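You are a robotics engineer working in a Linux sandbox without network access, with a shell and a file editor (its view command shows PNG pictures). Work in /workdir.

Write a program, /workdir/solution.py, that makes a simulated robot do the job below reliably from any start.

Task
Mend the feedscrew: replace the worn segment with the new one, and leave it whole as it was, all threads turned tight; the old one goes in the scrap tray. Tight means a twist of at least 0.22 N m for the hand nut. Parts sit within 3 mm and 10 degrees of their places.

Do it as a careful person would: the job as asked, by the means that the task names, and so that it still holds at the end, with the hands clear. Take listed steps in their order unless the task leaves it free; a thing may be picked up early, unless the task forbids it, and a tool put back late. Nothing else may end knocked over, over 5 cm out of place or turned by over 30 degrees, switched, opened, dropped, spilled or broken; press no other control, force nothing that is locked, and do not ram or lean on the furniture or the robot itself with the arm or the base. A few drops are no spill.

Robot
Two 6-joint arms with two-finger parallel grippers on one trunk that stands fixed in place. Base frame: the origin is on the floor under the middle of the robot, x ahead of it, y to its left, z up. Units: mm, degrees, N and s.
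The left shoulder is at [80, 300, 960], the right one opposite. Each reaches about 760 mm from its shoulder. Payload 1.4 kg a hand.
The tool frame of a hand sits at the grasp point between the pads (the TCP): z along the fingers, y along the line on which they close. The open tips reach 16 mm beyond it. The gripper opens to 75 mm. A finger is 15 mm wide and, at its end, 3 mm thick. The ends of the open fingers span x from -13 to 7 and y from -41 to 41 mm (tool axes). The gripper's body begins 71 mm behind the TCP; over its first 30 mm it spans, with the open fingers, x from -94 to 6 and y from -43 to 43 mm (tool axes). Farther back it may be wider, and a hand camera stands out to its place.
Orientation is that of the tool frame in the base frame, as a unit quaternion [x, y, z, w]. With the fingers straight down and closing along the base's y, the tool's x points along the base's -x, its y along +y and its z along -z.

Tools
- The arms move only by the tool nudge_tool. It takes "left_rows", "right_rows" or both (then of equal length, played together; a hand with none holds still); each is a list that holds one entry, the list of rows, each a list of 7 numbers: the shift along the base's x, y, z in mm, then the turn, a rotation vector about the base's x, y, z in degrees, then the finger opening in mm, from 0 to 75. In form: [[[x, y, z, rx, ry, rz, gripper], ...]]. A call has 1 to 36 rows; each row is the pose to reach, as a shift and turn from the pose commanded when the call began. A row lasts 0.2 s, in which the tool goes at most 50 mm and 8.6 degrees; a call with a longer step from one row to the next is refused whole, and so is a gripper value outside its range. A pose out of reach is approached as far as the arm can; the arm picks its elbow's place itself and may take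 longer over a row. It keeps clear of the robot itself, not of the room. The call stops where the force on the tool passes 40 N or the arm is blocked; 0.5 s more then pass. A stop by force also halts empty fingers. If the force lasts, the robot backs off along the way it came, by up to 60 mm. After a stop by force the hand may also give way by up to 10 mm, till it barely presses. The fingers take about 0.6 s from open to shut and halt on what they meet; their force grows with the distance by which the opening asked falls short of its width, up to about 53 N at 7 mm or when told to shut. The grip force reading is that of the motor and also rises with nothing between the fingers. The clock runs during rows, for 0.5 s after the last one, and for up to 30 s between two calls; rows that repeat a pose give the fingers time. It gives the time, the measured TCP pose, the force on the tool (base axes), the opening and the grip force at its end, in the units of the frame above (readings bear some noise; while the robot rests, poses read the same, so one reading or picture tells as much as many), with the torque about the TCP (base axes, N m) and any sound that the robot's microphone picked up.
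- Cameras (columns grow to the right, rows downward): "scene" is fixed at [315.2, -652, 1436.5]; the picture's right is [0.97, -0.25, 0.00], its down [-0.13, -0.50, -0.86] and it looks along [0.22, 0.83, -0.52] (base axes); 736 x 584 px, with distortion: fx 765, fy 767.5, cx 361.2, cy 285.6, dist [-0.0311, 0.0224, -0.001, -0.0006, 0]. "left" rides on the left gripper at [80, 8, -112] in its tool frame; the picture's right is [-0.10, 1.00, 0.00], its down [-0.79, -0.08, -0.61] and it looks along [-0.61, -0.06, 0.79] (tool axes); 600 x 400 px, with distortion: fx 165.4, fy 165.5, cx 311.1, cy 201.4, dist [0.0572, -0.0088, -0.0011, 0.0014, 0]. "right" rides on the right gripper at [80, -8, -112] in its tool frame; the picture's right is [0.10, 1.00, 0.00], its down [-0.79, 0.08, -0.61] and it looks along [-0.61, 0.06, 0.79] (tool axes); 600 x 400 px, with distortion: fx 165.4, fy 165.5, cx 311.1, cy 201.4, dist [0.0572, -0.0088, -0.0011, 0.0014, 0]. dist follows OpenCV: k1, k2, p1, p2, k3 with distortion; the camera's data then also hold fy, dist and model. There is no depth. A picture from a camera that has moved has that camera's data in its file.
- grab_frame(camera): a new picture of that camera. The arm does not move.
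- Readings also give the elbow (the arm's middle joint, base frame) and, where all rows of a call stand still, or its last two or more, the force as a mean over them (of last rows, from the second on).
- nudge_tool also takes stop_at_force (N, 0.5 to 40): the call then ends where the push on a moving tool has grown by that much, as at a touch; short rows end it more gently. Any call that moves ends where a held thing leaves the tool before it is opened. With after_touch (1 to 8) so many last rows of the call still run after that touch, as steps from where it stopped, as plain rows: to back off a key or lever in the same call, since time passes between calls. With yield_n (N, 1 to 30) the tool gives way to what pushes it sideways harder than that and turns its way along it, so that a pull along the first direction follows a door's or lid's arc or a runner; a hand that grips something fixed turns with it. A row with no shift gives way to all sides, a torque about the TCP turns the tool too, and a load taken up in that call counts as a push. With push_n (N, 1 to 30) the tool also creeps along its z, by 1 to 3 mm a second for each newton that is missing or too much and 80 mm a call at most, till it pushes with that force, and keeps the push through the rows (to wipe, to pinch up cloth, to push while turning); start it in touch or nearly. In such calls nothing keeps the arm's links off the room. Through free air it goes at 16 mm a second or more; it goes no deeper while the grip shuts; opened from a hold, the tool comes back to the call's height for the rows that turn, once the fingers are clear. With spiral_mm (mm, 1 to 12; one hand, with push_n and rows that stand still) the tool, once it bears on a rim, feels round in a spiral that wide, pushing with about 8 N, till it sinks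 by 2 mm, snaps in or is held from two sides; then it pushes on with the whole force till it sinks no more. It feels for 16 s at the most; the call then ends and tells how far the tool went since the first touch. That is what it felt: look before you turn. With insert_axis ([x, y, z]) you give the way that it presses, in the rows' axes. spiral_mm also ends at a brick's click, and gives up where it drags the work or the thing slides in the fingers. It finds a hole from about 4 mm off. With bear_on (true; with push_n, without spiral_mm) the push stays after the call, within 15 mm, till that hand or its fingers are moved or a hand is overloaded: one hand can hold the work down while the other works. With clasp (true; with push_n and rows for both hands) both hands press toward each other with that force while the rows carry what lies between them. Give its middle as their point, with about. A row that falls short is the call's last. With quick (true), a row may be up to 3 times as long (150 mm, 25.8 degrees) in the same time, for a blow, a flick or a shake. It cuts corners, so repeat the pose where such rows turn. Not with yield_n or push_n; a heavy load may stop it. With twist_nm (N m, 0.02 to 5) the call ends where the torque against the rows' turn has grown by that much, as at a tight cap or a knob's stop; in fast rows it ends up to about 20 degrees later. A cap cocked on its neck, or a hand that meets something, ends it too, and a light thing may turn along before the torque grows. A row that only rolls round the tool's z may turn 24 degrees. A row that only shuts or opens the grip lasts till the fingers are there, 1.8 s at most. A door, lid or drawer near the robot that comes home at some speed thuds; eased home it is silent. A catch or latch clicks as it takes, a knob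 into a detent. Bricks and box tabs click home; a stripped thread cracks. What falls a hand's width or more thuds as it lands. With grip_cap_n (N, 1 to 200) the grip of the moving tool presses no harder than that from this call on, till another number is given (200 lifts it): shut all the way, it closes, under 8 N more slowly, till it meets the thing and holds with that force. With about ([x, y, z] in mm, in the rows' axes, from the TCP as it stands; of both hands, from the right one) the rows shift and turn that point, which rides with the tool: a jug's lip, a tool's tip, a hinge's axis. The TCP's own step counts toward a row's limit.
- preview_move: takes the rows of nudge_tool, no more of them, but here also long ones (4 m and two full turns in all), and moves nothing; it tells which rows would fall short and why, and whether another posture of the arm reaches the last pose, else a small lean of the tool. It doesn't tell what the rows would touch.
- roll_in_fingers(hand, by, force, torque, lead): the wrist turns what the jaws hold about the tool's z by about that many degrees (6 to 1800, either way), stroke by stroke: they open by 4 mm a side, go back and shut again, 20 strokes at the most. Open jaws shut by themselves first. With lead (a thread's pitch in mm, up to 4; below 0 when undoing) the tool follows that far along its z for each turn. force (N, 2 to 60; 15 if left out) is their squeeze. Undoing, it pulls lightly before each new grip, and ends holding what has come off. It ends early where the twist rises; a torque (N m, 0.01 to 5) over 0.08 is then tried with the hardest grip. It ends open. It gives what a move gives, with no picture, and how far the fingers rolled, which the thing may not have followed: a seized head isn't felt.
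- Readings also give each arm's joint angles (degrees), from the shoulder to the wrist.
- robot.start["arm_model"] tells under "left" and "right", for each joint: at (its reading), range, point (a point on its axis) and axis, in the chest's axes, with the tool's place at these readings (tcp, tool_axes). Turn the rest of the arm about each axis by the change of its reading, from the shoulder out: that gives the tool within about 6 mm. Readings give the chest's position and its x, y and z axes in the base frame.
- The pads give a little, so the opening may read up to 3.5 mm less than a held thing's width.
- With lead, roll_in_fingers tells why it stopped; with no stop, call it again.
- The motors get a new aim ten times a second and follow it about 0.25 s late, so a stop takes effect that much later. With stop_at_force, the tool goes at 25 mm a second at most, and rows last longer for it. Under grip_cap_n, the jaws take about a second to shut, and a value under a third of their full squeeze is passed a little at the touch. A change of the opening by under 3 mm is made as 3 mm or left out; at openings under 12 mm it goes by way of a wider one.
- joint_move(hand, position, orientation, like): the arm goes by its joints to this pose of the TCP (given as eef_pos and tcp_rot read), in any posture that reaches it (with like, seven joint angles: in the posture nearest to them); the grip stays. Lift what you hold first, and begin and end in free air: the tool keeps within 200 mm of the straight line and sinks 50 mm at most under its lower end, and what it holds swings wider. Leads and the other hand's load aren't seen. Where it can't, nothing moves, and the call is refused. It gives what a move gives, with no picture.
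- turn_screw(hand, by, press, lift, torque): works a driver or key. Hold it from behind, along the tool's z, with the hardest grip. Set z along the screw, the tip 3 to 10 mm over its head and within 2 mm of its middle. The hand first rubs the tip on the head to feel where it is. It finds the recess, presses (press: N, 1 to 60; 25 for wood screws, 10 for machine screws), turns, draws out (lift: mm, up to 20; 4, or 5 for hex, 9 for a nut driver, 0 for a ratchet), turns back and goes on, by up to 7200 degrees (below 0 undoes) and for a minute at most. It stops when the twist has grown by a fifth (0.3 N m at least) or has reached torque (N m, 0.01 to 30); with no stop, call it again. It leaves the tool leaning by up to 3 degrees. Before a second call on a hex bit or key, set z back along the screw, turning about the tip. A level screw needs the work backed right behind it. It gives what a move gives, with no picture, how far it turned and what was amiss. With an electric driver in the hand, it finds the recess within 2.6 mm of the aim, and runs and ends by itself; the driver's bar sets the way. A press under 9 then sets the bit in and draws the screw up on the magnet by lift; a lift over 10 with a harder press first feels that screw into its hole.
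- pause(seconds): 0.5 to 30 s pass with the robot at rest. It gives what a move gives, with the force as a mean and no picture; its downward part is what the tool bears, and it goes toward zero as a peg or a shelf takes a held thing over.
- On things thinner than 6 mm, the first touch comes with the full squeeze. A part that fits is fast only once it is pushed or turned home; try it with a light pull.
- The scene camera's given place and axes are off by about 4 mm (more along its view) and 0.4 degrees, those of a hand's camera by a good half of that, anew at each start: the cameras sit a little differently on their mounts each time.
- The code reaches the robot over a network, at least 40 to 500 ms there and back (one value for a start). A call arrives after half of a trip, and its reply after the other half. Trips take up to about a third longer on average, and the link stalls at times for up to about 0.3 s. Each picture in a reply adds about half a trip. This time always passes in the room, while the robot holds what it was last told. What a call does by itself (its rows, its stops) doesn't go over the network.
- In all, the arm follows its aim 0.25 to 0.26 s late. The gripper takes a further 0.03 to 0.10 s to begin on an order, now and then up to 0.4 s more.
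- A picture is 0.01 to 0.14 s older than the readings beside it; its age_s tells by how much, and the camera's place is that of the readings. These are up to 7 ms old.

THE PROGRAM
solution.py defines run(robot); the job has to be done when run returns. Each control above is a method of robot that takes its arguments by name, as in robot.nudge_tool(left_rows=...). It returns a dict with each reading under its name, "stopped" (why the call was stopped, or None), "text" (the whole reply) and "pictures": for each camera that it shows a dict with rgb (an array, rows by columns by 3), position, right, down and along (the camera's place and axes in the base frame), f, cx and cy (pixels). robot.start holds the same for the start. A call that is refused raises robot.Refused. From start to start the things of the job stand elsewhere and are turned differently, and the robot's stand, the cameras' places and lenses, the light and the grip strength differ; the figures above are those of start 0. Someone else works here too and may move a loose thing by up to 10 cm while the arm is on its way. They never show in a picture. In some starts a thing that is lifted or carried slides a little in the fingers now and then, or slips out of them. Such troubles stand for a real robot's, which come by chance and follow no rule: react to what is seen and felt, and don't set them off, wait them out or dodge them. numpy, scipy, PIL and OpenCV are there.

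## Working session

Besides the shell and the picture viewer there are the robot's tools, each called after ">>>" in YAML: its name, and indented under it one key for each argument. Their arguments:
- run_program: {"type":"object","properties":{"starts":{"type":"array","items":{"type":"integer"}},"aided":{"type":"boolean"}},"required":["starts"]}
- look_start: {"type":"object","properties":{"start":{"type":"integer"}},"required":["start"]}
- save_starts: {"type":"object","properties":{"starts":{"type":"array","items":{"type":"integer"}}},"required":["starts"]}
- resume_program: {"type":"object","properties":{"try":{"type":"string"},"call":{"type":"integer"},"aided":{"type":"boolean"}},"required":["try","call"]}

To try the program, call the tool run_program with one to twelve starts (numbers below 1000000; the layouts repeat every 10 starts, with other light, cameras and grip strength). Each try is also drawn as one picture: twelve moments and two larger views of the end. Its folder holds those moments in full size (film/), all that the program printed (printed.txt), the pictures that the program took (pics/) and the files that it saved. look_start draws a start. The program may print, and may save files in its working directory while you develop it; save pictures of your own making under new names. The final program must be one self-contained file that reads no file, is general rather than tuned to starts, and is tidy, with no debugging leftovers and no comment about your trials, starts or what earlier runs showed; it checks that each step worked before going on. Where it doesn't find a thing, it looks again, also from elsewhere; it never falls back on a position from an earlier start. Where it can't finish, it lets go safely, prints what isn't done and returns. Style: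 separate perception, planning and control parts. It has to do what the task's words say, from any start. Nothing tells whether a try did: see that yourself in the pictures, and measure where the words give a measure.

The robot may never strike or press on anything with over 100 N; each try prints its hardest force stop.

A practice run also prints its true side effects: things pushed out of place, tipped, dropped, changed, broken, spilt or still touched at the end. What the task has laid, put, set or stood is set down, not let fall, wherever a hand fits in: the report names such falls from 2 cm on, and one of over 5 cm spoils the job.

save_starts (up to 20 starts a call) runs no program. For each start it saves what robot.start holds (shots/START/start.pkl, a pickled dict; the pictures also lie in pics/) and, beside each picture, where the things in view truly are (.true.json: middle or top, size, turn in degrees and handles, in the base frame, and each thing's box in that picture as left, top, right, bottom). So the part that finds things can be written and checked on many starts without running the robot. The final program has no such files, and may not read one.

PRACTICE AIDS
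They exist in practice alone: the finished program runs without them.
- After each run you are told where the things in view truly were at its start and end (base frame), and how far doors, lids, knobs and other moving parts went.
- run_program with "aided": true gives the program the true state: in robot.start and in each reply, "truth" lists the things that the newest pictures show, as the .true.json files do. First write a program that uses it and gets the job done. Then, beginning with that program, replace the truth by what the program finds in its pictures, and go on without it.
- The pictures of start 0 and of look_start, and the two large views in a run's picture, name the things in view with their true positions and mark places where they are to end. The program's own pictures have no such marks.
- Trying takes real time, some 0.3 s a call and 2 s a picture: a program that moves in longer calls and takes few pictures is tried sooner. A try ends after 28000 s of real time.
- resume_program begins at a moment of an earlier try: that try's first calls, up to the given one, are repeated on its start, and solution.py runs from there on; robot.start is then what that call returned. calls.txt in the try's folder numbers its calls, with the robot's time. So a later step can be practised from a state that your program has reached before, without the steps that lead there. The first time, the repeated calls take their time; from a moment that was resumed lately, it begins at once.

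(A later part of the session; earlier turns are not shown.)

```bash
cd /workdir && ls && wc -l src/*.py && cat src/a_base.py src/b_view.py
```

```text
an1.py
an2.py
ba.py
ba2.py
ba3.py
build.py
cam.py
crop.py
devlib.py
dv.py
e1.py
e2.py
e3.py
e4.py
e5.py
e6.py
e7.py
ed.py
fing.pkl
fing.py
fing2.pkl
fing2.py
fits.pkl
fitv.py
geo.py
kin.py
models.pkl
pics
reach.py
runs
shots
solution.py
solution_probe.txt
src
src_v1
start0
sub.py
t1.py
t2.py
t3.py
t4.py
t5.py
t6.py
tl.py
undefined.py
v
x1.py
  221 src/a_base.py
  158 src/b_view.py
  249 src/c_parts.py
  224 src/d_mandrel.py
  319 src/e_plan.py
  279 src/f_arm.py
  490 src/g_job.py
   83 src/z_dev.py
 2023 total
"""Replace the worn segment of a feedscrew that stands on its mandrel.

The left arm does the job with its fingers tilted outward. It first calibrates itself on
the mandrel, then unscrews the hand nut, lays the parts above the worn segment on the
table, puts the worn one in the scrap tray, stacks everything again and tightens the nut.

Units are mm, degrees, N and s. A pose is a 4 x 4 matrix in the base frame. A part's own
frame sits in the middle of its underside, with x toward its white dot.
"""
import copy
import itertools
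from dataclasses import dataclass

import cv2
import numpy as np
from scipy.ndimage import gaussian_filter1d, map_coordinates
from scipy.spatial.transform import Rotation

# ======================================================================================
# Dimensions and geometry
# ======================================================================================

TABLE = 740.0                 # height of the bench
PLATE_HALF, PLATE_TOP = 65.0, 16.8
STACK_FOOT, SHOULDER, STUD_TOP = 28.0, 155.0, 172.0     # over the mandrel's underside
SEGMENTS, SEGMENT_HEIGHT = 4, 28.3
COLLAR_HEIGHT = 16.0
COLLAR_SEAT = STACK_FOOT + SEGMENTS * SEGMENT_HEIGHT
NUT_SEAT = COLLAR_SEAT + COLLAR_HEIGHT
NUT_LOOSE, NUT_PITCH = NUT_SEAT + 8.0, 1.25     # the nut's height at the start of its thread
DOT_RADIUS = 13.0
TRAY_HALF, TRAY_FLOOR, TRAY_RIM = (60.0, 50.0), 4.0, 26.5
OPEN = 75.0
UP = np.array([0.0, 0.0, 1.0])


class Trouble(Exception):
    """A step could not be done."""


def turn(vector):
    """Rotation matrix of a rotation vector in degrees."""
    return cv2.Rodrigues(np.radians(np.asarray(vector, float)))[0]


def turn_vector(matrix):
    return np.degrees(Rotation.from_matrix(matrix[:3, :3]).as_rotvec())


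def frame(position=(0, 0, 0), rotation=None):
    pose = np.eye(4)
    pose[:3, 3] = position
    if rotation is not None:
        pose[:3, :3] = rotation
    return pose


def upright(x, y, z, yaw=0.0):
    return frame((x, y, z), turn((0, 0, yaw)))


def nudge(six):
    """Pose of a shift (first three numbers) and a turn (last three)."""
    return frame(six[:3], turn(six[3:]))


def inverse(pose):
    return frame(-pose[:3, :3].T @ pose[:3, 3], pose[:3, :3].T)


def carry(pose, points):
    return np.asarray(points, float) @ pose[:3, :3].T + pose[:3, 3]


def raised(pose, height):
    return frame(height * UP) @ pose


def between(first, second, share):
    swing = turn_vector(second[:3, :3] @ first[:3, :3].T)
    return frame(first[:3, 3] + share * (second[:3, 3] - first[:3, 3]),
                 turn(share * swing) @ first[:3, :3])


def unit(vectors):
    return vectors / np.maximum(np.linalg.norm(vectors, axis=-1, keepdims=True), 1e-9)


def heading(azimuth):
    return np.array([np.cos(np.radians(azimuth)), np.sin(np.radians(azimuth)), 0.0])


def bearing(vector):
    return np.degrees(np.arctan2(vector[1], vector[0]))


def wrap(angle):
    return (angle + 180.0) % 360.0 - 180.0


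def yaw_of(pose):
    return bearing(pose[:3, 0])


def lean_of(pose):
    return np.degrees(np.arccos(np.clip(pose[2, 2], -1, 1)))


def apart(first, second):
    """Distance of two poses along the table."""
    return np.linalg.norm(first[:2, 3] - second[:2, 3])


def hand_pose(position, azimuth, tilt):
    """Tool pose with the fingers tilted from straight down toward an azimuth."""
    return frame(position, turn((0, 0, azimuth)) @ turn((0, -tilt, 0)) @ np.diag([-1.0, 1, -1]))


def azimuth_of(tool):
    return bearing(tool[:3, 1]) - 90.0


def solve(residuals, spread, guess=None, noise=1.0, outlier=np.inf, steps=4):
    """Robust least squares with a zero-mean prior; gives the optimum and its information."""
    spread = np.asarray(spread, float)
    x = np.zeros(len(spread)) if guess is None else np.array(guess, float)
    for _ in range(steps):
        r = residuals(x)
        slope = np.array([residuals(x + step) - r for step in 0.01 * np.eye(len(x))]).T / 0.01
        weight = 1 / (1 + (r / outlier) ** 2) / noise ** 2
        information = slope.T @ (weight[:, None] * slope) + np.diag(spread ** -2.0)
        x -= np.linalg.solve(information, slope.T @ (weight * r) + x / spread ** 2)
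    return x, information


class Kinematics:
    """The arm as its motors read it."""

    JOINTS = [0, 1, 3, 4, 5, 6]
    LEAST_ELBOW = 12.0

    def __init__(self, start, hand):
        model = start["arm_model"][hand]
        chest = frame(start["chest position"], np.array(start["chest axes"]).T)
        self.home = np.array(model["at"])[self.JOINTS]
        self.limits = np.array(model["range"], float)[self.JOINTS]
        self.limits[2, 0] = max(self.limits[2, 0], self.LEAST_ELBOW)
        self.points = carry(chest, np.array(model["point"])[self.JOINTS])
        self.axes = unit(np.array(model["axis"])[self.JOINTS] @ chest[:3, :3].T)
        tool_axes = chest[:3, :3] @ np.array(model["tool_axes"]).T
        self.tool = frame(carry(chest, model["tcp"]), Rotation.from_matrix(tool_axes).as_matrix())

    def chain(self, joints):
        """Tool pose, and a point on each joint's axis with its direction."""
        rotation, shift, points, axes = np.eye(3), np.zeros(3), [], []
        for point, axis, angle in zip(self.points, self.axes, joints - self.home):
            points.append(rotation @ point + shift)
            axes.append(rotation @ axis)
            rotation = rotation @ turn(axis * angle)
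            shift = points[-1] - rotation @ point
        return frame(shift, rotation) @ self.tool, np.array(points), np.array(axes)

    def pose(self, joints):
        return self.chain(joints)[0]

    def joints(self, goal, seed):
        """Joint angles for a tool pose, regardless of their limits; None if out of reach."""
        joints = np.array(seed, float)
        for _ in range(30):
            tool, points, axes = self.chain(joints)
            swing = cv2.Rodrigues(goal[:3, :3] @ tool[:3, :3].T)[0].ravel()
            error = np.r_[goal[:3, 3] - tool[:3, 3], 200 * swing]
            if error @ error < 1e-3:
                return joints
            slope = np.vstack([np.cross(axes, tool[:3, 3] - points).T, 200 * axes.T])
            step = np.degrees(np.linalg.solve(slope.T @ slope + 9 * np.eye(6), slope.T @ error))
            joints += step * min(1.0, 25 / np.abs(step).max())
            joints[2] = max(joints[2], 0.5 * self.LEAST_ELBOW)
        return None

    def room(self, joints):
        """How far the joints are from their nearest limit."""
        return min((joints - self.limits[:, 0]).min(), (self.limits[:, 1] - joints).min())

    def read(self, reply, hand):
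        """Joint angles of a reply, refined by its finer reading of the tool pose."""
        rough = np.array(reply[hand + "_joint angles"])[self.JOINTS]
        rotation = Rotation.from_quat(reply[hand + "_tcp_rot"]).as_matrix()
        fine = self.joints(frame(reply[hand + "_eef_pos"], rotation), rough)
        return rough if fine is None else fine


class HandModel:
    """Where the tool and its camera truly are, given the joint readings."""

    MOUNT = frame((79.6, 8.2, -111.5), turn((-28.46, -31.34, 91.75)))
    SAG_ARMS = np.array([np.inf, 400, 400, 100, 100, np.inf])
    USUAL_SAG = np.array([0, 0.25, 0.6, 0.6, 0.5, 0])

    def __init__(self, kinematics):
        self.kinematics = kinematics
        self.offsets, self.sag = np.zeros(6), np.zeros(6)
        self.shift = np.zeros(3)
        self.mount = self.MOUNT

    def bend(self, joints):
        """True joint angles less their readings: an offset and a sag under the hand's weight."""
        tool, points, axes = self.kinematics.chain(joints)
        moments = (np.cross(carry(tool, (0, 0, -150)) - points, -UP) * axes).sum(1)
        return self.offsets + self.sag * moments / self.SAG_ARMS

    def tool(self, joints):
        return frame(self.shift) @ self.kinematics.pose(joints + self.bend(joints))

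    def camera(self, joints):
        return self.tool(joints) @ self.mount

    def joints(self, tool, seed):
        """The readings at which the tool truly has this pose; None if out of reach."""
        true = self.kinematics.joints(frame(-self.shift) @ tool, seed)
        return None if true is None else true - self.bend(true - self.offsets)


# ======================================================================================
# Perception: pictures, shapes and edge fitting
# ======================================================================================

class View:
    """A picture of the hand camera, with the readings at which it was taken."""

    def __init__(self, picture, joints, opening):
        self.joints, self.opening = joints, opening
        self.focal = np.array([picture["f"], picture.get("fy", picture["f"])], float)
        self.centre = np.array([picture["cx"], picture["cy"]], float)
        self.distortion = np.array(picture.get("dist", [0] * 5), float)
        red, green, blue = cv2.split(cv2.GaussianBlur(picture["rgb"].astype(np.float32), (0, 0), 0.7))
        self.size = np.array(red.shape[::-1])
        self.light = (red + green + blue) / 3
        self.blue = blue - (red + green) / 2
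        self.orange = red - (green + blue) / 2
        self.cool = np.log((blue + 8) / ((red + green) / 2 + 8))
        self.red = np.log((red + 8) / ((green + blue) / 2 + 8))

    @staticmethod
    def blend(views):
        """One view in which only what rides with the camera stays dark."""
        blended = copy.copy(views[0])
        blended.light = np.percentile([view.light for view in views], 65, axis=0)
        return blended

    def project(self, points):
        """Pixels of points in the camera's frame."""
        depth = np.maximum(points[..., 2], 1.0)
        x, y = np.clip(points[..., 0] / depth, -2, 2), np.clip(points[..., 1] / depth, -2, 2)
        k1, k2, p1, p2, k3 = self.distortion
        r2 = x * x + y * y
        near = np.minimum(r2, 5.0)
        gain = 1 + near * (k1 + near * (k2 + near * k3))
        flat = np.stack([x * gain + 2 * p1 * x * y + p2 * (r2 + 2 * x * x),
                         y * gain + p1 * (r2 + 2 * y * y) + 2 * p2 * x * y], -1)
        return flat * self.focal + self.centre

    def rays(self, pixels):
        """Directions of pixels in the camera's frame, of unit depth."""
        flat = ((np.asarray(pixels, float) - self.centre) / self.focal).reshape(-1, 1, 2)
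        flat = cv2.undistortPointsIter(flat, np.eye(3), self.distortion, None, None, (3, 40, 1e-8))
        return np.c_[flat.reshape(-1, 2), np.ones(len(flat))]

    def on_level(self, camera, pixels, height):
        """Where the rays of pixels meet a level plane; far away if they do not."""
        rays = self.rays(pixels) @ camera[:3, :3].T
        return camera[:3, 3] + rays * ((height - camera[2, 3]) / np.minimum(rays[:, 2], -1e-3))[:, None]

    def shows(self, pixels, border=3):
        return ((pixels >= border) & (pixels < self.size - border - 1)).all(-1)


def sample(image, pixels):
    return map_coordinates(image, [pixels[..., 1], pixels[..., 0]], order=1, mode="nearest")


def blobs(mask):
    """Middle and area of each connected part of a mask."""
    _, _, stats, middles = cv2.connectedComponentsWithStats(mask.astype(np.uint8))
    return list(zip(middles[1:], stats[1:, cv2.CC_STAT_AREA]))


@dataclass
class Edges:
    """Points of a model, the pixels at which their edges were seen, and the normals there."""

    points: np.ndarray
    pixels: np.ndarray
    normals: np.ndarray

    def __add__(self, other):
        return Edges(*(np.vstack(pair) for pair in zip(vars(self).values(), vars(other).values())))

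    def __len__(self):
        return len(self.points)

    def only(self, keep):
        return Edges(self.points[keep], self.pixels[keep], self.normals[keep])

    def misfit(self, view, pose):
        """Distances in pixels, with the model at a pose in the camera's frame."""
        return ((view.project(carry(pose, self.points)) - self.pixels) * self.normals).sum(1)

    def agreeing(self, view, pose, within=0.7):
        return int((np.abs(self.misfit(view, pose)) < within).sum())

    def snapped(self, view, image, reach, least, most=np.inf, either=False):
        """Move each pixel along its normal to the steepest fall of the image."""
        kept = self.only(view.shows(self.pixels))
        steps = np.arange(-reach - 3, reach + 3.01, 0.5)
        line = kept.pixels[:, None] + steps[:, None] * kept.normals[:, None]
        side = (kept.normals[:, ::-1] * [-1, 1])[:, None]
        profile = sum(sample(image, line + k * side) for k in (-1, 0, 1)) / 3
        fall = -2 * gaussian_filter1d(profile, 1.6, axis=1, order=1)
        fall = np.abs(fall) if either else fall
        best = fall[:, 6:-6].argmax(1) + 6
        before, peak, after = (fall[np.arange(len(best)), best + k] for k in (-1, 0, 1))
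        fraction = 0.5 * (before - after) / np.minimum(before - 2 * peak + after, -1e-9)
        offset = steps[best] + 0.5 * np.clip(fraction, -1, 1)
        found = Edges(kept.points, kept.pixels + offset[:, None] * kept.normals, kept.normals)
        return found.only((peak >= np.maximum(before, after)) & (peak > least) & (peak < most))


def line_edges(view, pose, points, along, outward):
    """Expected edges of model lines, given their direction and their outer side."""
    pixels = view.project(carry(pose, points))
    normals = unit(view.project(carry(pose, points + along)) - pixels)[:, ::-1] * [-1, 1]
    outer = view.project(carry(pose, points + outward)) - pixels
    return Edges(points, pixels, normals * np.sign((outer * normals).sum(1))[:, None])


def ring_edges(view, pose, radius, height, count):
    """Expected edges of a level circle round the model's axis."""
    outward = np.array([heading(a) for a in np.arange(count) * 360.0 / count])
    return line_edges(view, pose, radius * outward + height * UP, 0.1 * np.cross(UP, outward), outward)


def slices(radius_at, bottom, top, levels):
    """A solid as level slices, from its radius at an angle and a height."""
    angle, height = np.meshgrid(np.linspace(0, 2 * np.pi, 72, endpoint=False),
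                                np.linspace(bottom, top, levels))
    radius = radius_at(angle, height)
    return np.stack([radius * np.cos(angle), radius * np.sin(angle), height], -1)


def outline(view, pose, solid, count):
    """Expected edges along the silhouette of a sliced solid."""
    zoom = 8
    in_camera = carry(pose, solid)
    pixels = view.project(in_camera)
    corner = pixels.min((0, 1)) - 2
    zoom = min(zoom, 900 / np.ptp(pixels, axis=(0, 1)).max())
    drawn = np.round((pixels - corner) * zoom).astype(np.int32)
    canvas = np.zeros(drawn.max((0, 1))[::-1] + 4, np.uint8)
    for lower, upper in zip(drawn, drawn[1:]):
        cv2.fillConvexPoly(canvas, cv2.convexHull(np.vstack([lower, upper])), 1)
    contour = max(cv2.findContours(canvas, cv2.RETR_EXTERNAL, cv2.CHAIN_APPROX_NONE)[0], key=len)[:, 0]
    smooth = gaussian_filter1d(contour.astype(float), 3, axis=0, mode="wrap") / zoom + corner
    along = gaussian_filter1d(contour.astype(float), 8, axis=0, order=1, mode="wrap")
    picked = np.linspace(0, len(contour), count, endpoint=False).astype(int)
    edge, normals = smooth[picked], unit(along[picked])[:, ::-1] * [-1, 1]
    nearest = np.linalg.norm(pixels.reshape(-1, 2) - edge[:, None], axis=2).argmin(1)
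    depth = in_camera.reshape(-1, 3)[nearest, 2]
    return Edges(carry(inverse(pose), view.rays(edge) * depth[:, None]), edge, normals)


def track(view, pose_at, spread, find_edges, reaches, guess=None, noise=0.5):
    """Fit a model to its edges, searched ever closer; gives parameters, information and edges."""
    x = np.zeros(len(spread)) if guess is None else guess
    for reach in reaches:
        edges = find_edges(view, pose_at(x), reach)
        x, information = solve(lambda x: edges.misfit(view, pose_at(x)), spread, x,
                               noise * max(1, reach / 3), max(0.4, reach / 4), steps=3)
    return x, information, edges
```

```bash
cd /workdir && cat src/c_parts.py src/d_mandrel.py
```

```text
# ======================================================================================
# Perception: the loose parts
# ======================================================================================

def flight_radius(angle, height):
    """One right-handed turn of the screw's flight, with its crest half way up at the dot."""
    phase = np.abs(wrap(np.degrees(angle) - 360 * (height / SEGMENT_HEIGHT - 0.5)))
    return np.interp(phase, [0, 25, 75, 135, 180], [26.9, 26.6, 22.6, 18.6, 18.4])


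def tray_radius(angle, height):
    x, y = np.cos(angle) / TRAY_HALF[0], np.sin(angle) / TRAY_HALF[1]
    return (x ** 16 + y ** 16) ** (-1 / 16) - 2 * (1 - height / TRAY_RIM)


class Kind:
    """What a kind of thing measures, where it is gripped and how it shows in a picture."""

    keyed = False           # whether its turn about its axis matters
    first_yaws = (0,)
    tolerance = 0.7         # pixels by which a true edge may differ from the model's

    def mask(self, view, table):
        """Pixels of its colour, given the table's (light, cool)."""
        raise NotImplementedError

    def edges(self, view, pose, reach):
        raise NotImplementedError

    def turn_to_mark(self, view, pose):
        """By how much a mark on the thing says that the pose must be turned; None if none shows."""
        return None

    def grip_height(self, azimuth):
        """Height of the fingers' lower corner, for a hand at this azimuth in the part's frame."""
        return self.corner_height

    def unsteadiness(self, azimuth):
        """How poor a grip from this azimuth is, as the swing of the hand that a good one is worth."""
        return 0.0


class Segment(Kind):
    radius, height, mask_height, full_count = 27.0, SEGMENT_HEIGHT, 14.0, 60
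    width, corner_height = 52.5, 0.5
    solid = slices(flight_radius, 0, SEGMENT_HEIGHT, 24)
    keyed = True
    first_yaws = range(0, 360, 60)

    def mask(self, view, table):
        return view.light < 0.45 * table[0]

    def edges(self, view, pose, reach):
        found = outline(view, pose, self.solid, 60).snapped(view, -view.light, reach, 5)
        return found + self.dot(view, pose) if reach <= 2 else found

    def turn_to_mark(self, view, pose):
        ring = np.array([heading(a) for a in range(0, 360, 3)])
        light = np.max([sample(view.light, view.project(carry(pose, radius * ring + self.height * UP)))
                        for radius in DOT_RADIUS + np.array([-1.5, 0, 1.5])], axis=0)
        weight = np.maximum(light - 0.5 * (light.max() + np.median(light)), 0)
        middle = weight @ ring / max(weight.sum(), 1e-9)
        sharp = light.max() > 1.5 * np.median(light) + 15 and np.linalg.norm(middle) > 0.97
        return bearing(middle) if sharp else None

    @staticmethod
    def low_crest(azimuth):
        """Height of the lower of the two crests on which the pads bear."""
        return (SEGMENT_HEIGHT * (azimuth + 90) / 360 - 2.5) % (SEGMENT_HEIGHT / 2) + 2.5

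    def grip_height(self, azimuth):
        return np.clip(self.low_crest(azimuth) - 7.5, self.corner_height, 6.0)

    def unsteadiness(self, azimuth):
        return 15 * max(abs(self.low_crest(azimuth) - 12) - 3, 0)

    @staticmethod
    def dot(view, pose):
        """The white dot as edges that fix both its column and its row, if it shows."""
        place = np.array([DOT_RADIUS, 0, SEGMENT_HEIGHT])
        around = np.mgrid[-5:5.1:0.5, -5:5.1:0.5].reshape(2, -1).T
        pixels = view.project(carry(pose, place + np.c_[around, np.zeros(len(around))]))
        light = sample(view.light, pixels)
        weight = np.maximum(light - 0.5 * (light.max() + np.median(light)), 0)
        steep = -unit(carry(pose, place)) @ pose[:3, 2] > 0.25
        count = 3 if steep and light.max() > 1.6 * np.median(light) + 15 else 0
        middle = weight @ pixels / max(weight.sum(), 1e-9)
        return Edges(np.tile(place, (2 * count, 1)), np.tile(middle, (2 * count, 1)),
                     np.tile(np.eye(2), (count, 1)))


class WornSegment(Segment):
    keyed = False

    def mask(self, view, table):
        return (view.light < 0.72 * table[0]) & (view.light > 0.35 * table[0]) & (np.abs(view.red) < 0.3)

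    def edges(self, view, pose, reach):
        return outline(view, pose, self.solid, 60).snapped(view, view.light, reach, 4, either=True)


class Collar(Kind):
    radius, height, mask_height, full_count = 19.0, COLLAR_HEIGHT, COLLAR_HEIGHT, 60
    width, corner_height = 36.8, 4.0
    solid = slices(lambda angle, height: np.full(angle.shape, 19.0), 0, COLLAR_HEIGHT, 9)

    def mask(self, view, table):
        return (view.cool > table[1] + 0.07) & (view.cool < table[1] + 0.4) & (view.light > 0.55 * table[0])

    def edges(self, view, pose, reach):
        rim = ring_edges(view, pose, self.radius, self.height, 30).snapped(view, view.cool, reach, 0.015)
        bore = ring_edges(view, pose, 8.3, self.height, 20).snapped(view, -view.light, min(reach, 4), 8)
        sides = outline(view, pose, self.solid, 30).snapped(view, view.light, reach, 6, either=True)
        return rim + bore + sides


class Nut(Kind):
    radius, height, mask_height, full_count = 19.0, 24.0, 17.0, 50
    width, corner_height = 36.3, 4.5
    solid = slices(lambda angle, height: np.full(angle.shape, 18.5), 10.2, 23.5, 8)

    def mask(self, view, table):
        return view.cool > table[1] + 0.6

    def edges(self, view, pose, reach):
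        knob = outline(view, pose, self.solid, 40).snapped(view, view.blue, reach, 6)
        if reach > 2 or -unit(carry(pose, self.height * UP)) @ pose[:3, 2] < 0.35:
            return knob
        return knob + ring_edges(view, pose, 4.0, self.height, 16).snapped(view, -view.light, 2, 4)


class Tray(Kind):
    radius, height, mask_height, full_count = 76.0, TRAY_RIM, 16.0, 60
    solid = slices(tray_radius, 0, TRAY_RIM, 5)
    first_yaws = range(0, 180, 30)
    tolerance = 1.8

    def mask(self, view, table):
        return view.red > 0.8

    def edges(self, view, pose, reach):
        return outline(view, pose, self.solid, 60).snapped(view, view.orange, 1.5 * reach + 1, 6)


SEGMENT, WORN, COLLAR, NUT, TRAY = Segment(), WornSegment(), Collar(), Nut(), Tray()


def hand_mask(view, mount):
    """Pixels that the gripper covers in its own camera."""
    half = view.opening / 2
    finger = np.array([[8, -1, 17], [8, 4, 17], [-5, -1, 17], [-60, -1, -62], [13, 31, -66], [8, -1, -71]])
    body = np.array([[x, y, z] for x in (-40, 30) for y in (-50, 50) for z in (-64, -150)])
    mask = np.zeros(view.light.shape, np.uint8)
    for points in [(finger + [0, half, 0]) * [1, side, 1] for side in (-1, 1)] + [body]:
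        pixels = view.project(carry(inverse(mount), points))
        cv2.fillConvexPoly(mask, cv2.convexHull(np.round(pixels).astype(np.int32)), 1)
    return cv2.dilate(mask, np.ones((5, 5), np.uint8)) > 0


def table_colour(view, camera, around):
    """Light and coolness of the table near a place."""
    spots = np.array([around[:2] + r * heading(a)[:2] for r in (70, 100, 130) for a in range(0, 360, 10)])
    pixels = view.project(carry(inverse(camera), np.c_[spots, np.full(len(spots), TABLE)]))
    pixels = pixels[view.shows(pixels)]
    light, cool, red = (sample(image, pixels) for image in (view.light, view.cool, view.red))
    plain = (light > 70) & (np.abs(red) < 0.5) & (np.abs(cool) < 0.6)
    if plain.sum() < 8:
        return np.median(view.light), np.median(view.cool)
    warm = plain & (cool <= np.percentile(cool[plain], 60))
    return np.median(light[warm]), np.median(cool[warm])


def thick_spots(mask):
    """The pixels deepest inside a mask whose holes are filled, with their depth."""
    closed = cv2.morphologyEx(mask.astype(np.uint8), cv2.MORPH_CLOSE, np.ones((3, 3), np.uint8))
    contours, nesting = cv2.findContours(closed, cv2.RETR_CCOMP, cv2.CHAIN_APPROX_SIMPLE)
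    for contour, links in zip(contours, [] if nesting is None else nesting[0]):
        if links[3] >= 0 and cv2.contourArea(contour) < 900:
            cv2.drawContours(closed, [contour], 0, 1, -1)
    depth = cv2.GaussianBlur(cv2.distanceTransform(closed, cv2.DIST_L2, 5), (0, 0), 1.5)
    peaks = (depth >= cv2.dilate(depth, np.ones((11, 11), np.uint8))) & (depth > 2)
    return [(middle, sample(depth, middle[None])[0]) for middle, _ in blobs(peaks)]


def fit_standing(view, camera, kind, place, yaws):
    """Fit a thing that stands near a place; gives its pose and the share of its edges found."""
    to_camera = inverse(camera)
    spread = [20, 20, 1.2, 60 if len(kind.first_yaws) > 1 else 0.01]
    reach = np.clip(0.35 * kind.radius * view.focal[0] / np.linalg.norm(place - camera[:3, 3]), 3, 10)

    def fit(yaw):
        def pose_at(x):
            return to_camera @ upright(*(place + x[:3]), yaw + x[3])

        x, _, edges = track(view, pose_at, spread, kind.edges, (reach, reach / 2 + 1, 2, 2))
        return camera @ pose_at(x), edges.agreeing(view, pose_at(x), kind.tolerance) / kind.full_count

    pose, share = max(map(fit, yaws), key=lambda found: found[1])
    to_mark = kind.turn_to_mark(view, to_camera @ pose)
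    if to_mark is not None and abs(to_mark) > 2:
        place, spread[3] = np.r_[pose[:2, 3], TABLE], 2
        marked = fit(yaw_of(pose) + to_mark)
        if marked[1] > share - 0.15:
            return marked
    return pose, share


def find_standing(view, camera, mount, kind, around, within, others=(), least=0.55):
    """The thing of this kind that stands on the table nearest to a place, or None."""
    mask = kind.mask(view, table_colour(view, camera, around)) & ~hand_mask(view, mount)
    places = []
    for pixel, depth in thick_spots(mask):
        place = view.on_level(camera, [pixel], TABLE + kind.mask_height)[0]
        size = depth * np.linalg.norm(place - camera[:3, 3]) / view.focal[0] / kind.radius
        if 0.2 < size < 1.6 and np.linalg.norm(place[:2] - around[:2]) < within:
            places.append(np.r_[place[:2], TABLE])
    for place in sorted(places, key=lambda place: np.linalg.norm(place[:2] - around[:2]))[:6]:
        pose, share = fit_standing(view, camera, kind, place, kind.first_yaws)
        if share >= least and all(apart(pose, other) > 25 for other in others):
            return pose
    return None


def fit_held(view, mount, kind, grip):
    """Fit a part between the fingers, from its expected pose in the tool's frame."""
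    middle = frame(0.5 * kind.height * UP)
    centre = frame(carry(grip, 0.5 * kind.height * UP))

    def held_at(x):
        swing = centre @ nudge(np.r_[x[:5], 0]) @ inverse(centre)
        return swing @ grip @ middle @ upright(0, 0, 0, x[5]) @ inverse(middle)

    def pose_at(x):
        return inverse(mount) @ held_at(x)

    spread = [4, 1, 4, 1, 5, 5 if isinstance(kind, Segment) else 0.01]
    x, _, edges = track(view, pose_at, spread, kind.edges, (5, 3, 2, 2))
    return held_at(x), edges.agreeing(view, pose_at(x)) / kind.full_count


def tray_holds_something(view, camera, mount, tray):
    """Whether much of the tray's inside shows another colour than its own."""
    inside = [(x, y, TRAY_FLOOR + 14) for x in range(-44, 45, 4) for y in range(-34, 35, 4)]
    pixels = view.project(carry(inverse(camera) @ tray, inside))
    seen = view.shows(pixels) & (sample(hand_mask(view, mount) * 1.0, pixels) == 0)
    foreign = sample(view.red, pixels[seen]) < 0.45
    return seen.mean() > 0.6 and 0.15 < foreign.mean() < 0.8


# ======================================================================================
# Perception: the mandrel, the free table and the hand's calibration
# ======================================================================================

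PLATE_NORMALS = np.repeat([heading(a) for a in (0, 90, 180, 270)], 24, axis=0)
PLATE_RIM = (PLATE_HALF * PLATE_NORMALS + PLATE_TOP * UP
             + np.tile(np.linspace(-59, 59, 24), 4)[:, None] * np.cross(UP, PLATE_NORMALS))

# Straight edges of an open finger in the tool's frame: both ends, and the side of the free air.
FINGER_LINES = [((7.6, 39.5, 13.0), (7.4, 41.7, 2.0), 1),
                ((7.4, 40.5, -3.0), (9.3, 61.2, -58.5), 1),
                ((-8.1, 37.35, 12.3), (-34.9, 37.65, -25.1), -1)]


def plate_edges(view, pose, reach):
    """The rim of the plate's top, which is cooler in colour than the table and its own sides."""
    expected = line_edges(view, pose, PLATE_RIM, np.cross(UP, PLATE_NORMALS), PLATE_NORMALS)
    toward = unit(inverse(pose)[:2, 3] - PLATE_RIM[:, :2])
    passes = -(PLATE_RIM[:, :2] * toward).sum(1)
    hidden = (passes > 0) & (np.linalg.norm(PLATE_RIM[:, :2] + passes[:, None] * toward, axis=1) < 32)
    found = expected.only(~hidden).snapped(view, view.cool, reach, 0.02, 0.14)
    darkest = sample(cv2.erode(view.light, np.ones((5, 5), np.uint8)), found.pixels)
    return found.only(darkest > 0.55 * np.median(darkest)) if len(found) else found


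def part_edges(view, pose, reach, kind, height):
    """Edges of a part that sits on the mandrel, in the mandrel's frame."""
    found = kind.edges(view, pose @ frame(height * UP), min(reach, 4))
    return Edges(found.points + height * UP, found.pixels, found.normals)


def whole_mandrel_edges(view, pose, reach):
    return plate_edges(view, pose, reach) + part_edges(view, pose, reach, NUT, NUT_SEAT)


def plate_contrast(view, pose):
    """How much cooler the picture is just inside the plate's rim than just outside it."""
    inner, outer = (view.project(carry(pose, PLATE_RIM + d * PLATE_NORMALS)) for d in (-7, 7))
    step = np.clip(sample(view.cool, inner) - sample(view.cool, outer), -0.12, 0.12)
    return (step * view.shows(inner) * (sample(view.light, inner) > 70)).mean()


def label_side(view, pose):
    """Brightness of the label's place on each of the plate's four sides."""
    label = np.array([[x, y, PLATE_TOP] for x in (43, 47, 50.5) for y in range(-28, 29, 4)])
    beside = np.array([[x, y, PLATE_TOP] for x in (37, 57) for y in range(-28, 29, 4)])
    gains = []
    for side in range(4):
        on, off = (view.project(carry(pose @ upright(0, 0, 0, 90 * side), p)) for p in (label, beside))
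        gain = np.median(sample(view.light, on)) - np.percentile(sample(view.light, off), 75)
        gains.append(max(gain, 0.0) if view.shows(on).mean() > 0.7 else 0.0)
    return np.array(gains)


@dataclass
class Sighting:
    """The camera's pose in the mandrel's frame as one picture gives it, and how surely."""

    view: View
    camera: np.ndarray
    information: np.ndarray
    count: int


def sight_mandrel(view, camera):
    """Find the whole mandrel by its nut and plate although the camera's pose is only roughly known."""
    nut_height = TABLE + NUT_SEAT + NUT.mask_height
    guesses = []
    for pixel, area in blobs(view.cool > np.median(view.cool) + 0.55):
        if area < 40:
            continue
        ray = unit(view.rays([pixel])[0])
        distance = 31 / np.sqrt(area) * view.focal[0] / ray[2] ** 1.3
        for lean in itertools.product(range(-8, 9, 2), repeat=2):
            rotation = turn((*lean, 0)) @ camera[:3, :3]
            sight = rotation @ ray
            for length in distance * np.array([0.82, 0.91, 1.0, 1.1, 1.2]):
                nut = camera[:3, 3] + length * sight
                if abs(nut[2] - nut_height) < 22:
                    to_camera = inverse(frame(camera[:3, 3], rotation))
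                    guesses += [to_camera @ upright(*(nut - (nut_height - TABLE) * UP), yaw)
                                for yaw in range(0, 90, 15)]
    if not guesses:
        return None
    start = max(guesses, key=lambda pose: plate_contrast(view, pose))
    return refine_sighting(view, start)


def refine_sighting(view, start):
    def pose_at(x):
        return inverse(nudge(x)) @ start

    x, information, edges = track(view, pose_at, [30, 30, 30, 10, 10, 10], whole_mandrel_edges,
                                  (10, 6, 3, 2, 2), noise=0.45)
    pose = pose_at(x)
    on_plate = edges.points[:, 2] < STACK_FOOT
    counts = [edges.only(part).agreeing(view, pose) for part in (on_plate, ~on_plate)]
    if counts[0] < 42 or counts[1] < 20:
        return None
    pose = pose @ upright(0, 0, 0, 90 * label_side(view, pose).argmax())
    return Sighting(view, inverse(pose), information, sum(counts))


def finger_edges(view, pose, reach):
    lines = [(np.array(a) * [1, side, 1], np.array(b) * [1, side, 1], side * air)
             for a, b, air in FINGER_LINES for side in (-1, 1)]
    found = []
    for first, last, air in lines:
        points = np.linspace(first, last, int(np.clip(np.linalg.norm(last - first) / 4, 4, 12)))
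        expected = line_edges(view, pose, points, unit(last - first), [0, air, 0])
        found.append(expected.snapped(view, -view.light, reach, 12))
    return sum(found[1:], found[0])


def calibrate(model, sightings, mandrel):
    """Fit the hand's model and the mandrel's pose to sightings; gives the pose and their misfits."""
    fingers = View.blend([sighting.view for sighting in sightings])
    mount_spread = [1.8, 1.8, 3.5, 0.23, 0.23, 0.23]
    mount_guess, mount_information, _ = track(fingers, lambda x: inverse(model.MOUNT @ nudge(x)),
                                              mount_spread, finger_edges, (14, 8, 4, 2), noise=1.0)

    def whitener(information, floor):
        return np.linalg.cholesky(np.linalg.inv(np.linalg.inv(information) + np.diag(floor) ** 2)).T

    weights = [whitener(sighting.information, [0.3] * 3 + [0.07] * 3) for sighting in sightings]
    mount_weight = whitener(mount_information, [0.3] * 3 + [0.01] * 3)
    home = model.kinematics.home

    def misfits(x):
        model.offsets, model.sag = x[:6], model.USUAL_SAG + x[6:12]
        model.shift, model.mount = x[12:15], model.MOUNT @ nudge(x[15:21])
        pose = upright(*(mandrel[:2, 3] + x[21:23]), TABLE, yaw_of(mandrel) + x[23])
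        errors = [inverse(pose @ s.camera) @ model.camera(s.view.joints) for s in sightings]
        return pose, np.array([w @ np.r_[e[:3, 3], turn_vector(e)] for w, e in zip(weights, errors)])

    def residuals(x):
        seen = misfits(x)[1].ravel()
        at_home = model.tool(home)[:3, 3] - model.kinematics.pose(home)[:3, 3]
        return np.r_[seen, mount_weight @ (x[15:21] - mount_guess), at_home / 6]

    spread = [0.7, 1, 1, 3, 3, 3] + [0.01, 0.7, 0.7, 0.5, 0.5, 0.01] + [30] * 3 + [10] * 6 + [100, 100, 30]
    x, _ = solve(residuals, spread, steps=3)
    x, _ = solve(residuals, spread, x, outlier=2.5, steps=4)
    pose, errors = misfits(x)
    return pose, np.sqrt((errors ** 2).mean(1))


def fit_mandrel(view, camera, guess):
    """The mandrel near a guess as the calibrated camera sees its plate, or None."""
    to_camera = inverse(camera)

    def pose_at(x):
        moved = upright(*(guess[:2, 3] + x[6:8]), TABLE, yaw_of(guess) + x[8])
        return inverse(nudge(x[:6])) @ to_camera @ moved

    x, _, edges = track(view, pose_at, [0.6] * 3 + [0.15] * 3 + [15, 15, 8], plate_edges, (8, 4, 2, 2))
    return camera @ pose_at(x) if edges.agreeing(view, pose_at(x)) >= 36 else None


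def find_mandrel(view, camera, guess):
    """The mandrel by its plate, at its last pose or anywhere within a push of it; or None."""
    pose = fit_mandrel(view, camera, guess)
    if pose is None:
        to_camera, shifts = inverse(camera), range(-120, 121, 8)
        moved = [upright(guess[0, 3] + x, guess[1, 3] + y, TABLE, yaw_of(guess) + yaw)
                 for x in shifts for y in shifts for yaw in range(-40, 41, 10)]
        pose = fit_mandrel(view, camera, max(moved, key=lambda m: plate_contrast(view, to_camera @ m)))
    if pose is None:
        return None
    gains = label_side(view, inverse(camera) @ pose)
    return pose @ upright(0, 0, 0, 90 * gains.argmax()) if gains.max() > 2 * gains[0] + 8 else pose


def height_on_shaft(view, camera, kind, mandrel, lowest):
    """The greatest height at which a part of this kind shows on the shaft; None if at none."""
    heights = np.arange(lowest - 4.5, STUD_TOP + 4, 1.5)
    poses = [inverse(camera) @ raised(mandrel, height) for height in heights]
    shares = [kind.edges(view, pose, 2).agreeing(view, pose, 1.0) / kind.full_count for pose in poses]
    shares = np.convolve(shares, [0.25, 0.5, 0.25], "same")
    if shares.max() < 0.42:
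        return None
    near_top = np.abs(heights - heights[shares >= 0.42].max()) < 8
    return heights[near_top][shares[near_top].argmax()]


def worn_index(views, cameras, mandrel):
    """Which segment of the stack, counted from below, is the grey one; None if none stands out."""
    greys = np.zeros(SEGMENTS)
    for view, camera in zip(views, cameras):
        facing = bearing(camera[:2, 3] - mandrel[:2, 3])
        for index in range(SEGMENTS):
            skin = [mandrel[:3, 3] + 22 * heading(facing + a) + (STACK_FOOT + SEGMENT_HEIGHT * index + h) * UP
                    for a in range(-40, 41, 10) for h in (8, 12, 16, 20)]
            greys[index] += np.median(sample(view.light, view.project(carry(inverse(camera), skin))))
    return int(greys.argmax()) if greys.max() > 1.4 * np.median(greys) else None


class FreeTable:
    """A map of the places where bare table was seen."""

    CORNER, CELL, SHAPE = np.array([150.0, -350.0]), 4.0, (150, 270)

    def __init__(self):
        self.bare = np.zeros(self.SHAPE, bool)
        self.room = np.zeros(self.SHAPE)

    def add(self, view, camera, mount, around):
        cells = np.moveaxis(np.indices(self.SHAPE), 0, -1) * self.CELL + self.CORNER
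        points = carry(inverse(camera), np.dstack([cells, np.full(self.SHAPE, TABLE)]))
        pixels = view.project(points)
        light, cool = table_colour(view, camera, around)
        smooth_cool, smooth_red = (cv2.GaussianBlur(image, (0, 0), 0.8) for image in (view.cool, view.red))
        like_table = ((np.abs(smooth_cool - cool) < 0.08) & (np.abs(view.light / light - 1) < 0.3)
                      & ~hand_mask(view, mount))
        like_table &= np.abs(smooth_red - np.median(smooth_red[like_table])) < 0.08
        self.bare |= (sample(like_table * 1.0, pixels) > 0.5) & view.shows(pixels) & (points[..., 2] > 50)
        self.room = self.CELL * cv2.distanceTransform(np.pad(self.bare, 1).astype(np.uint8),
                                                      cv2.DIST_L2, 5)[1:-1, 1:-1]

    def room_at(self, place):
        """Radius of bare table round a place."""
        return sample(self.room, ((place[:2] - self.CORNER) / self.CELL)[None, ::-1])[0]
```

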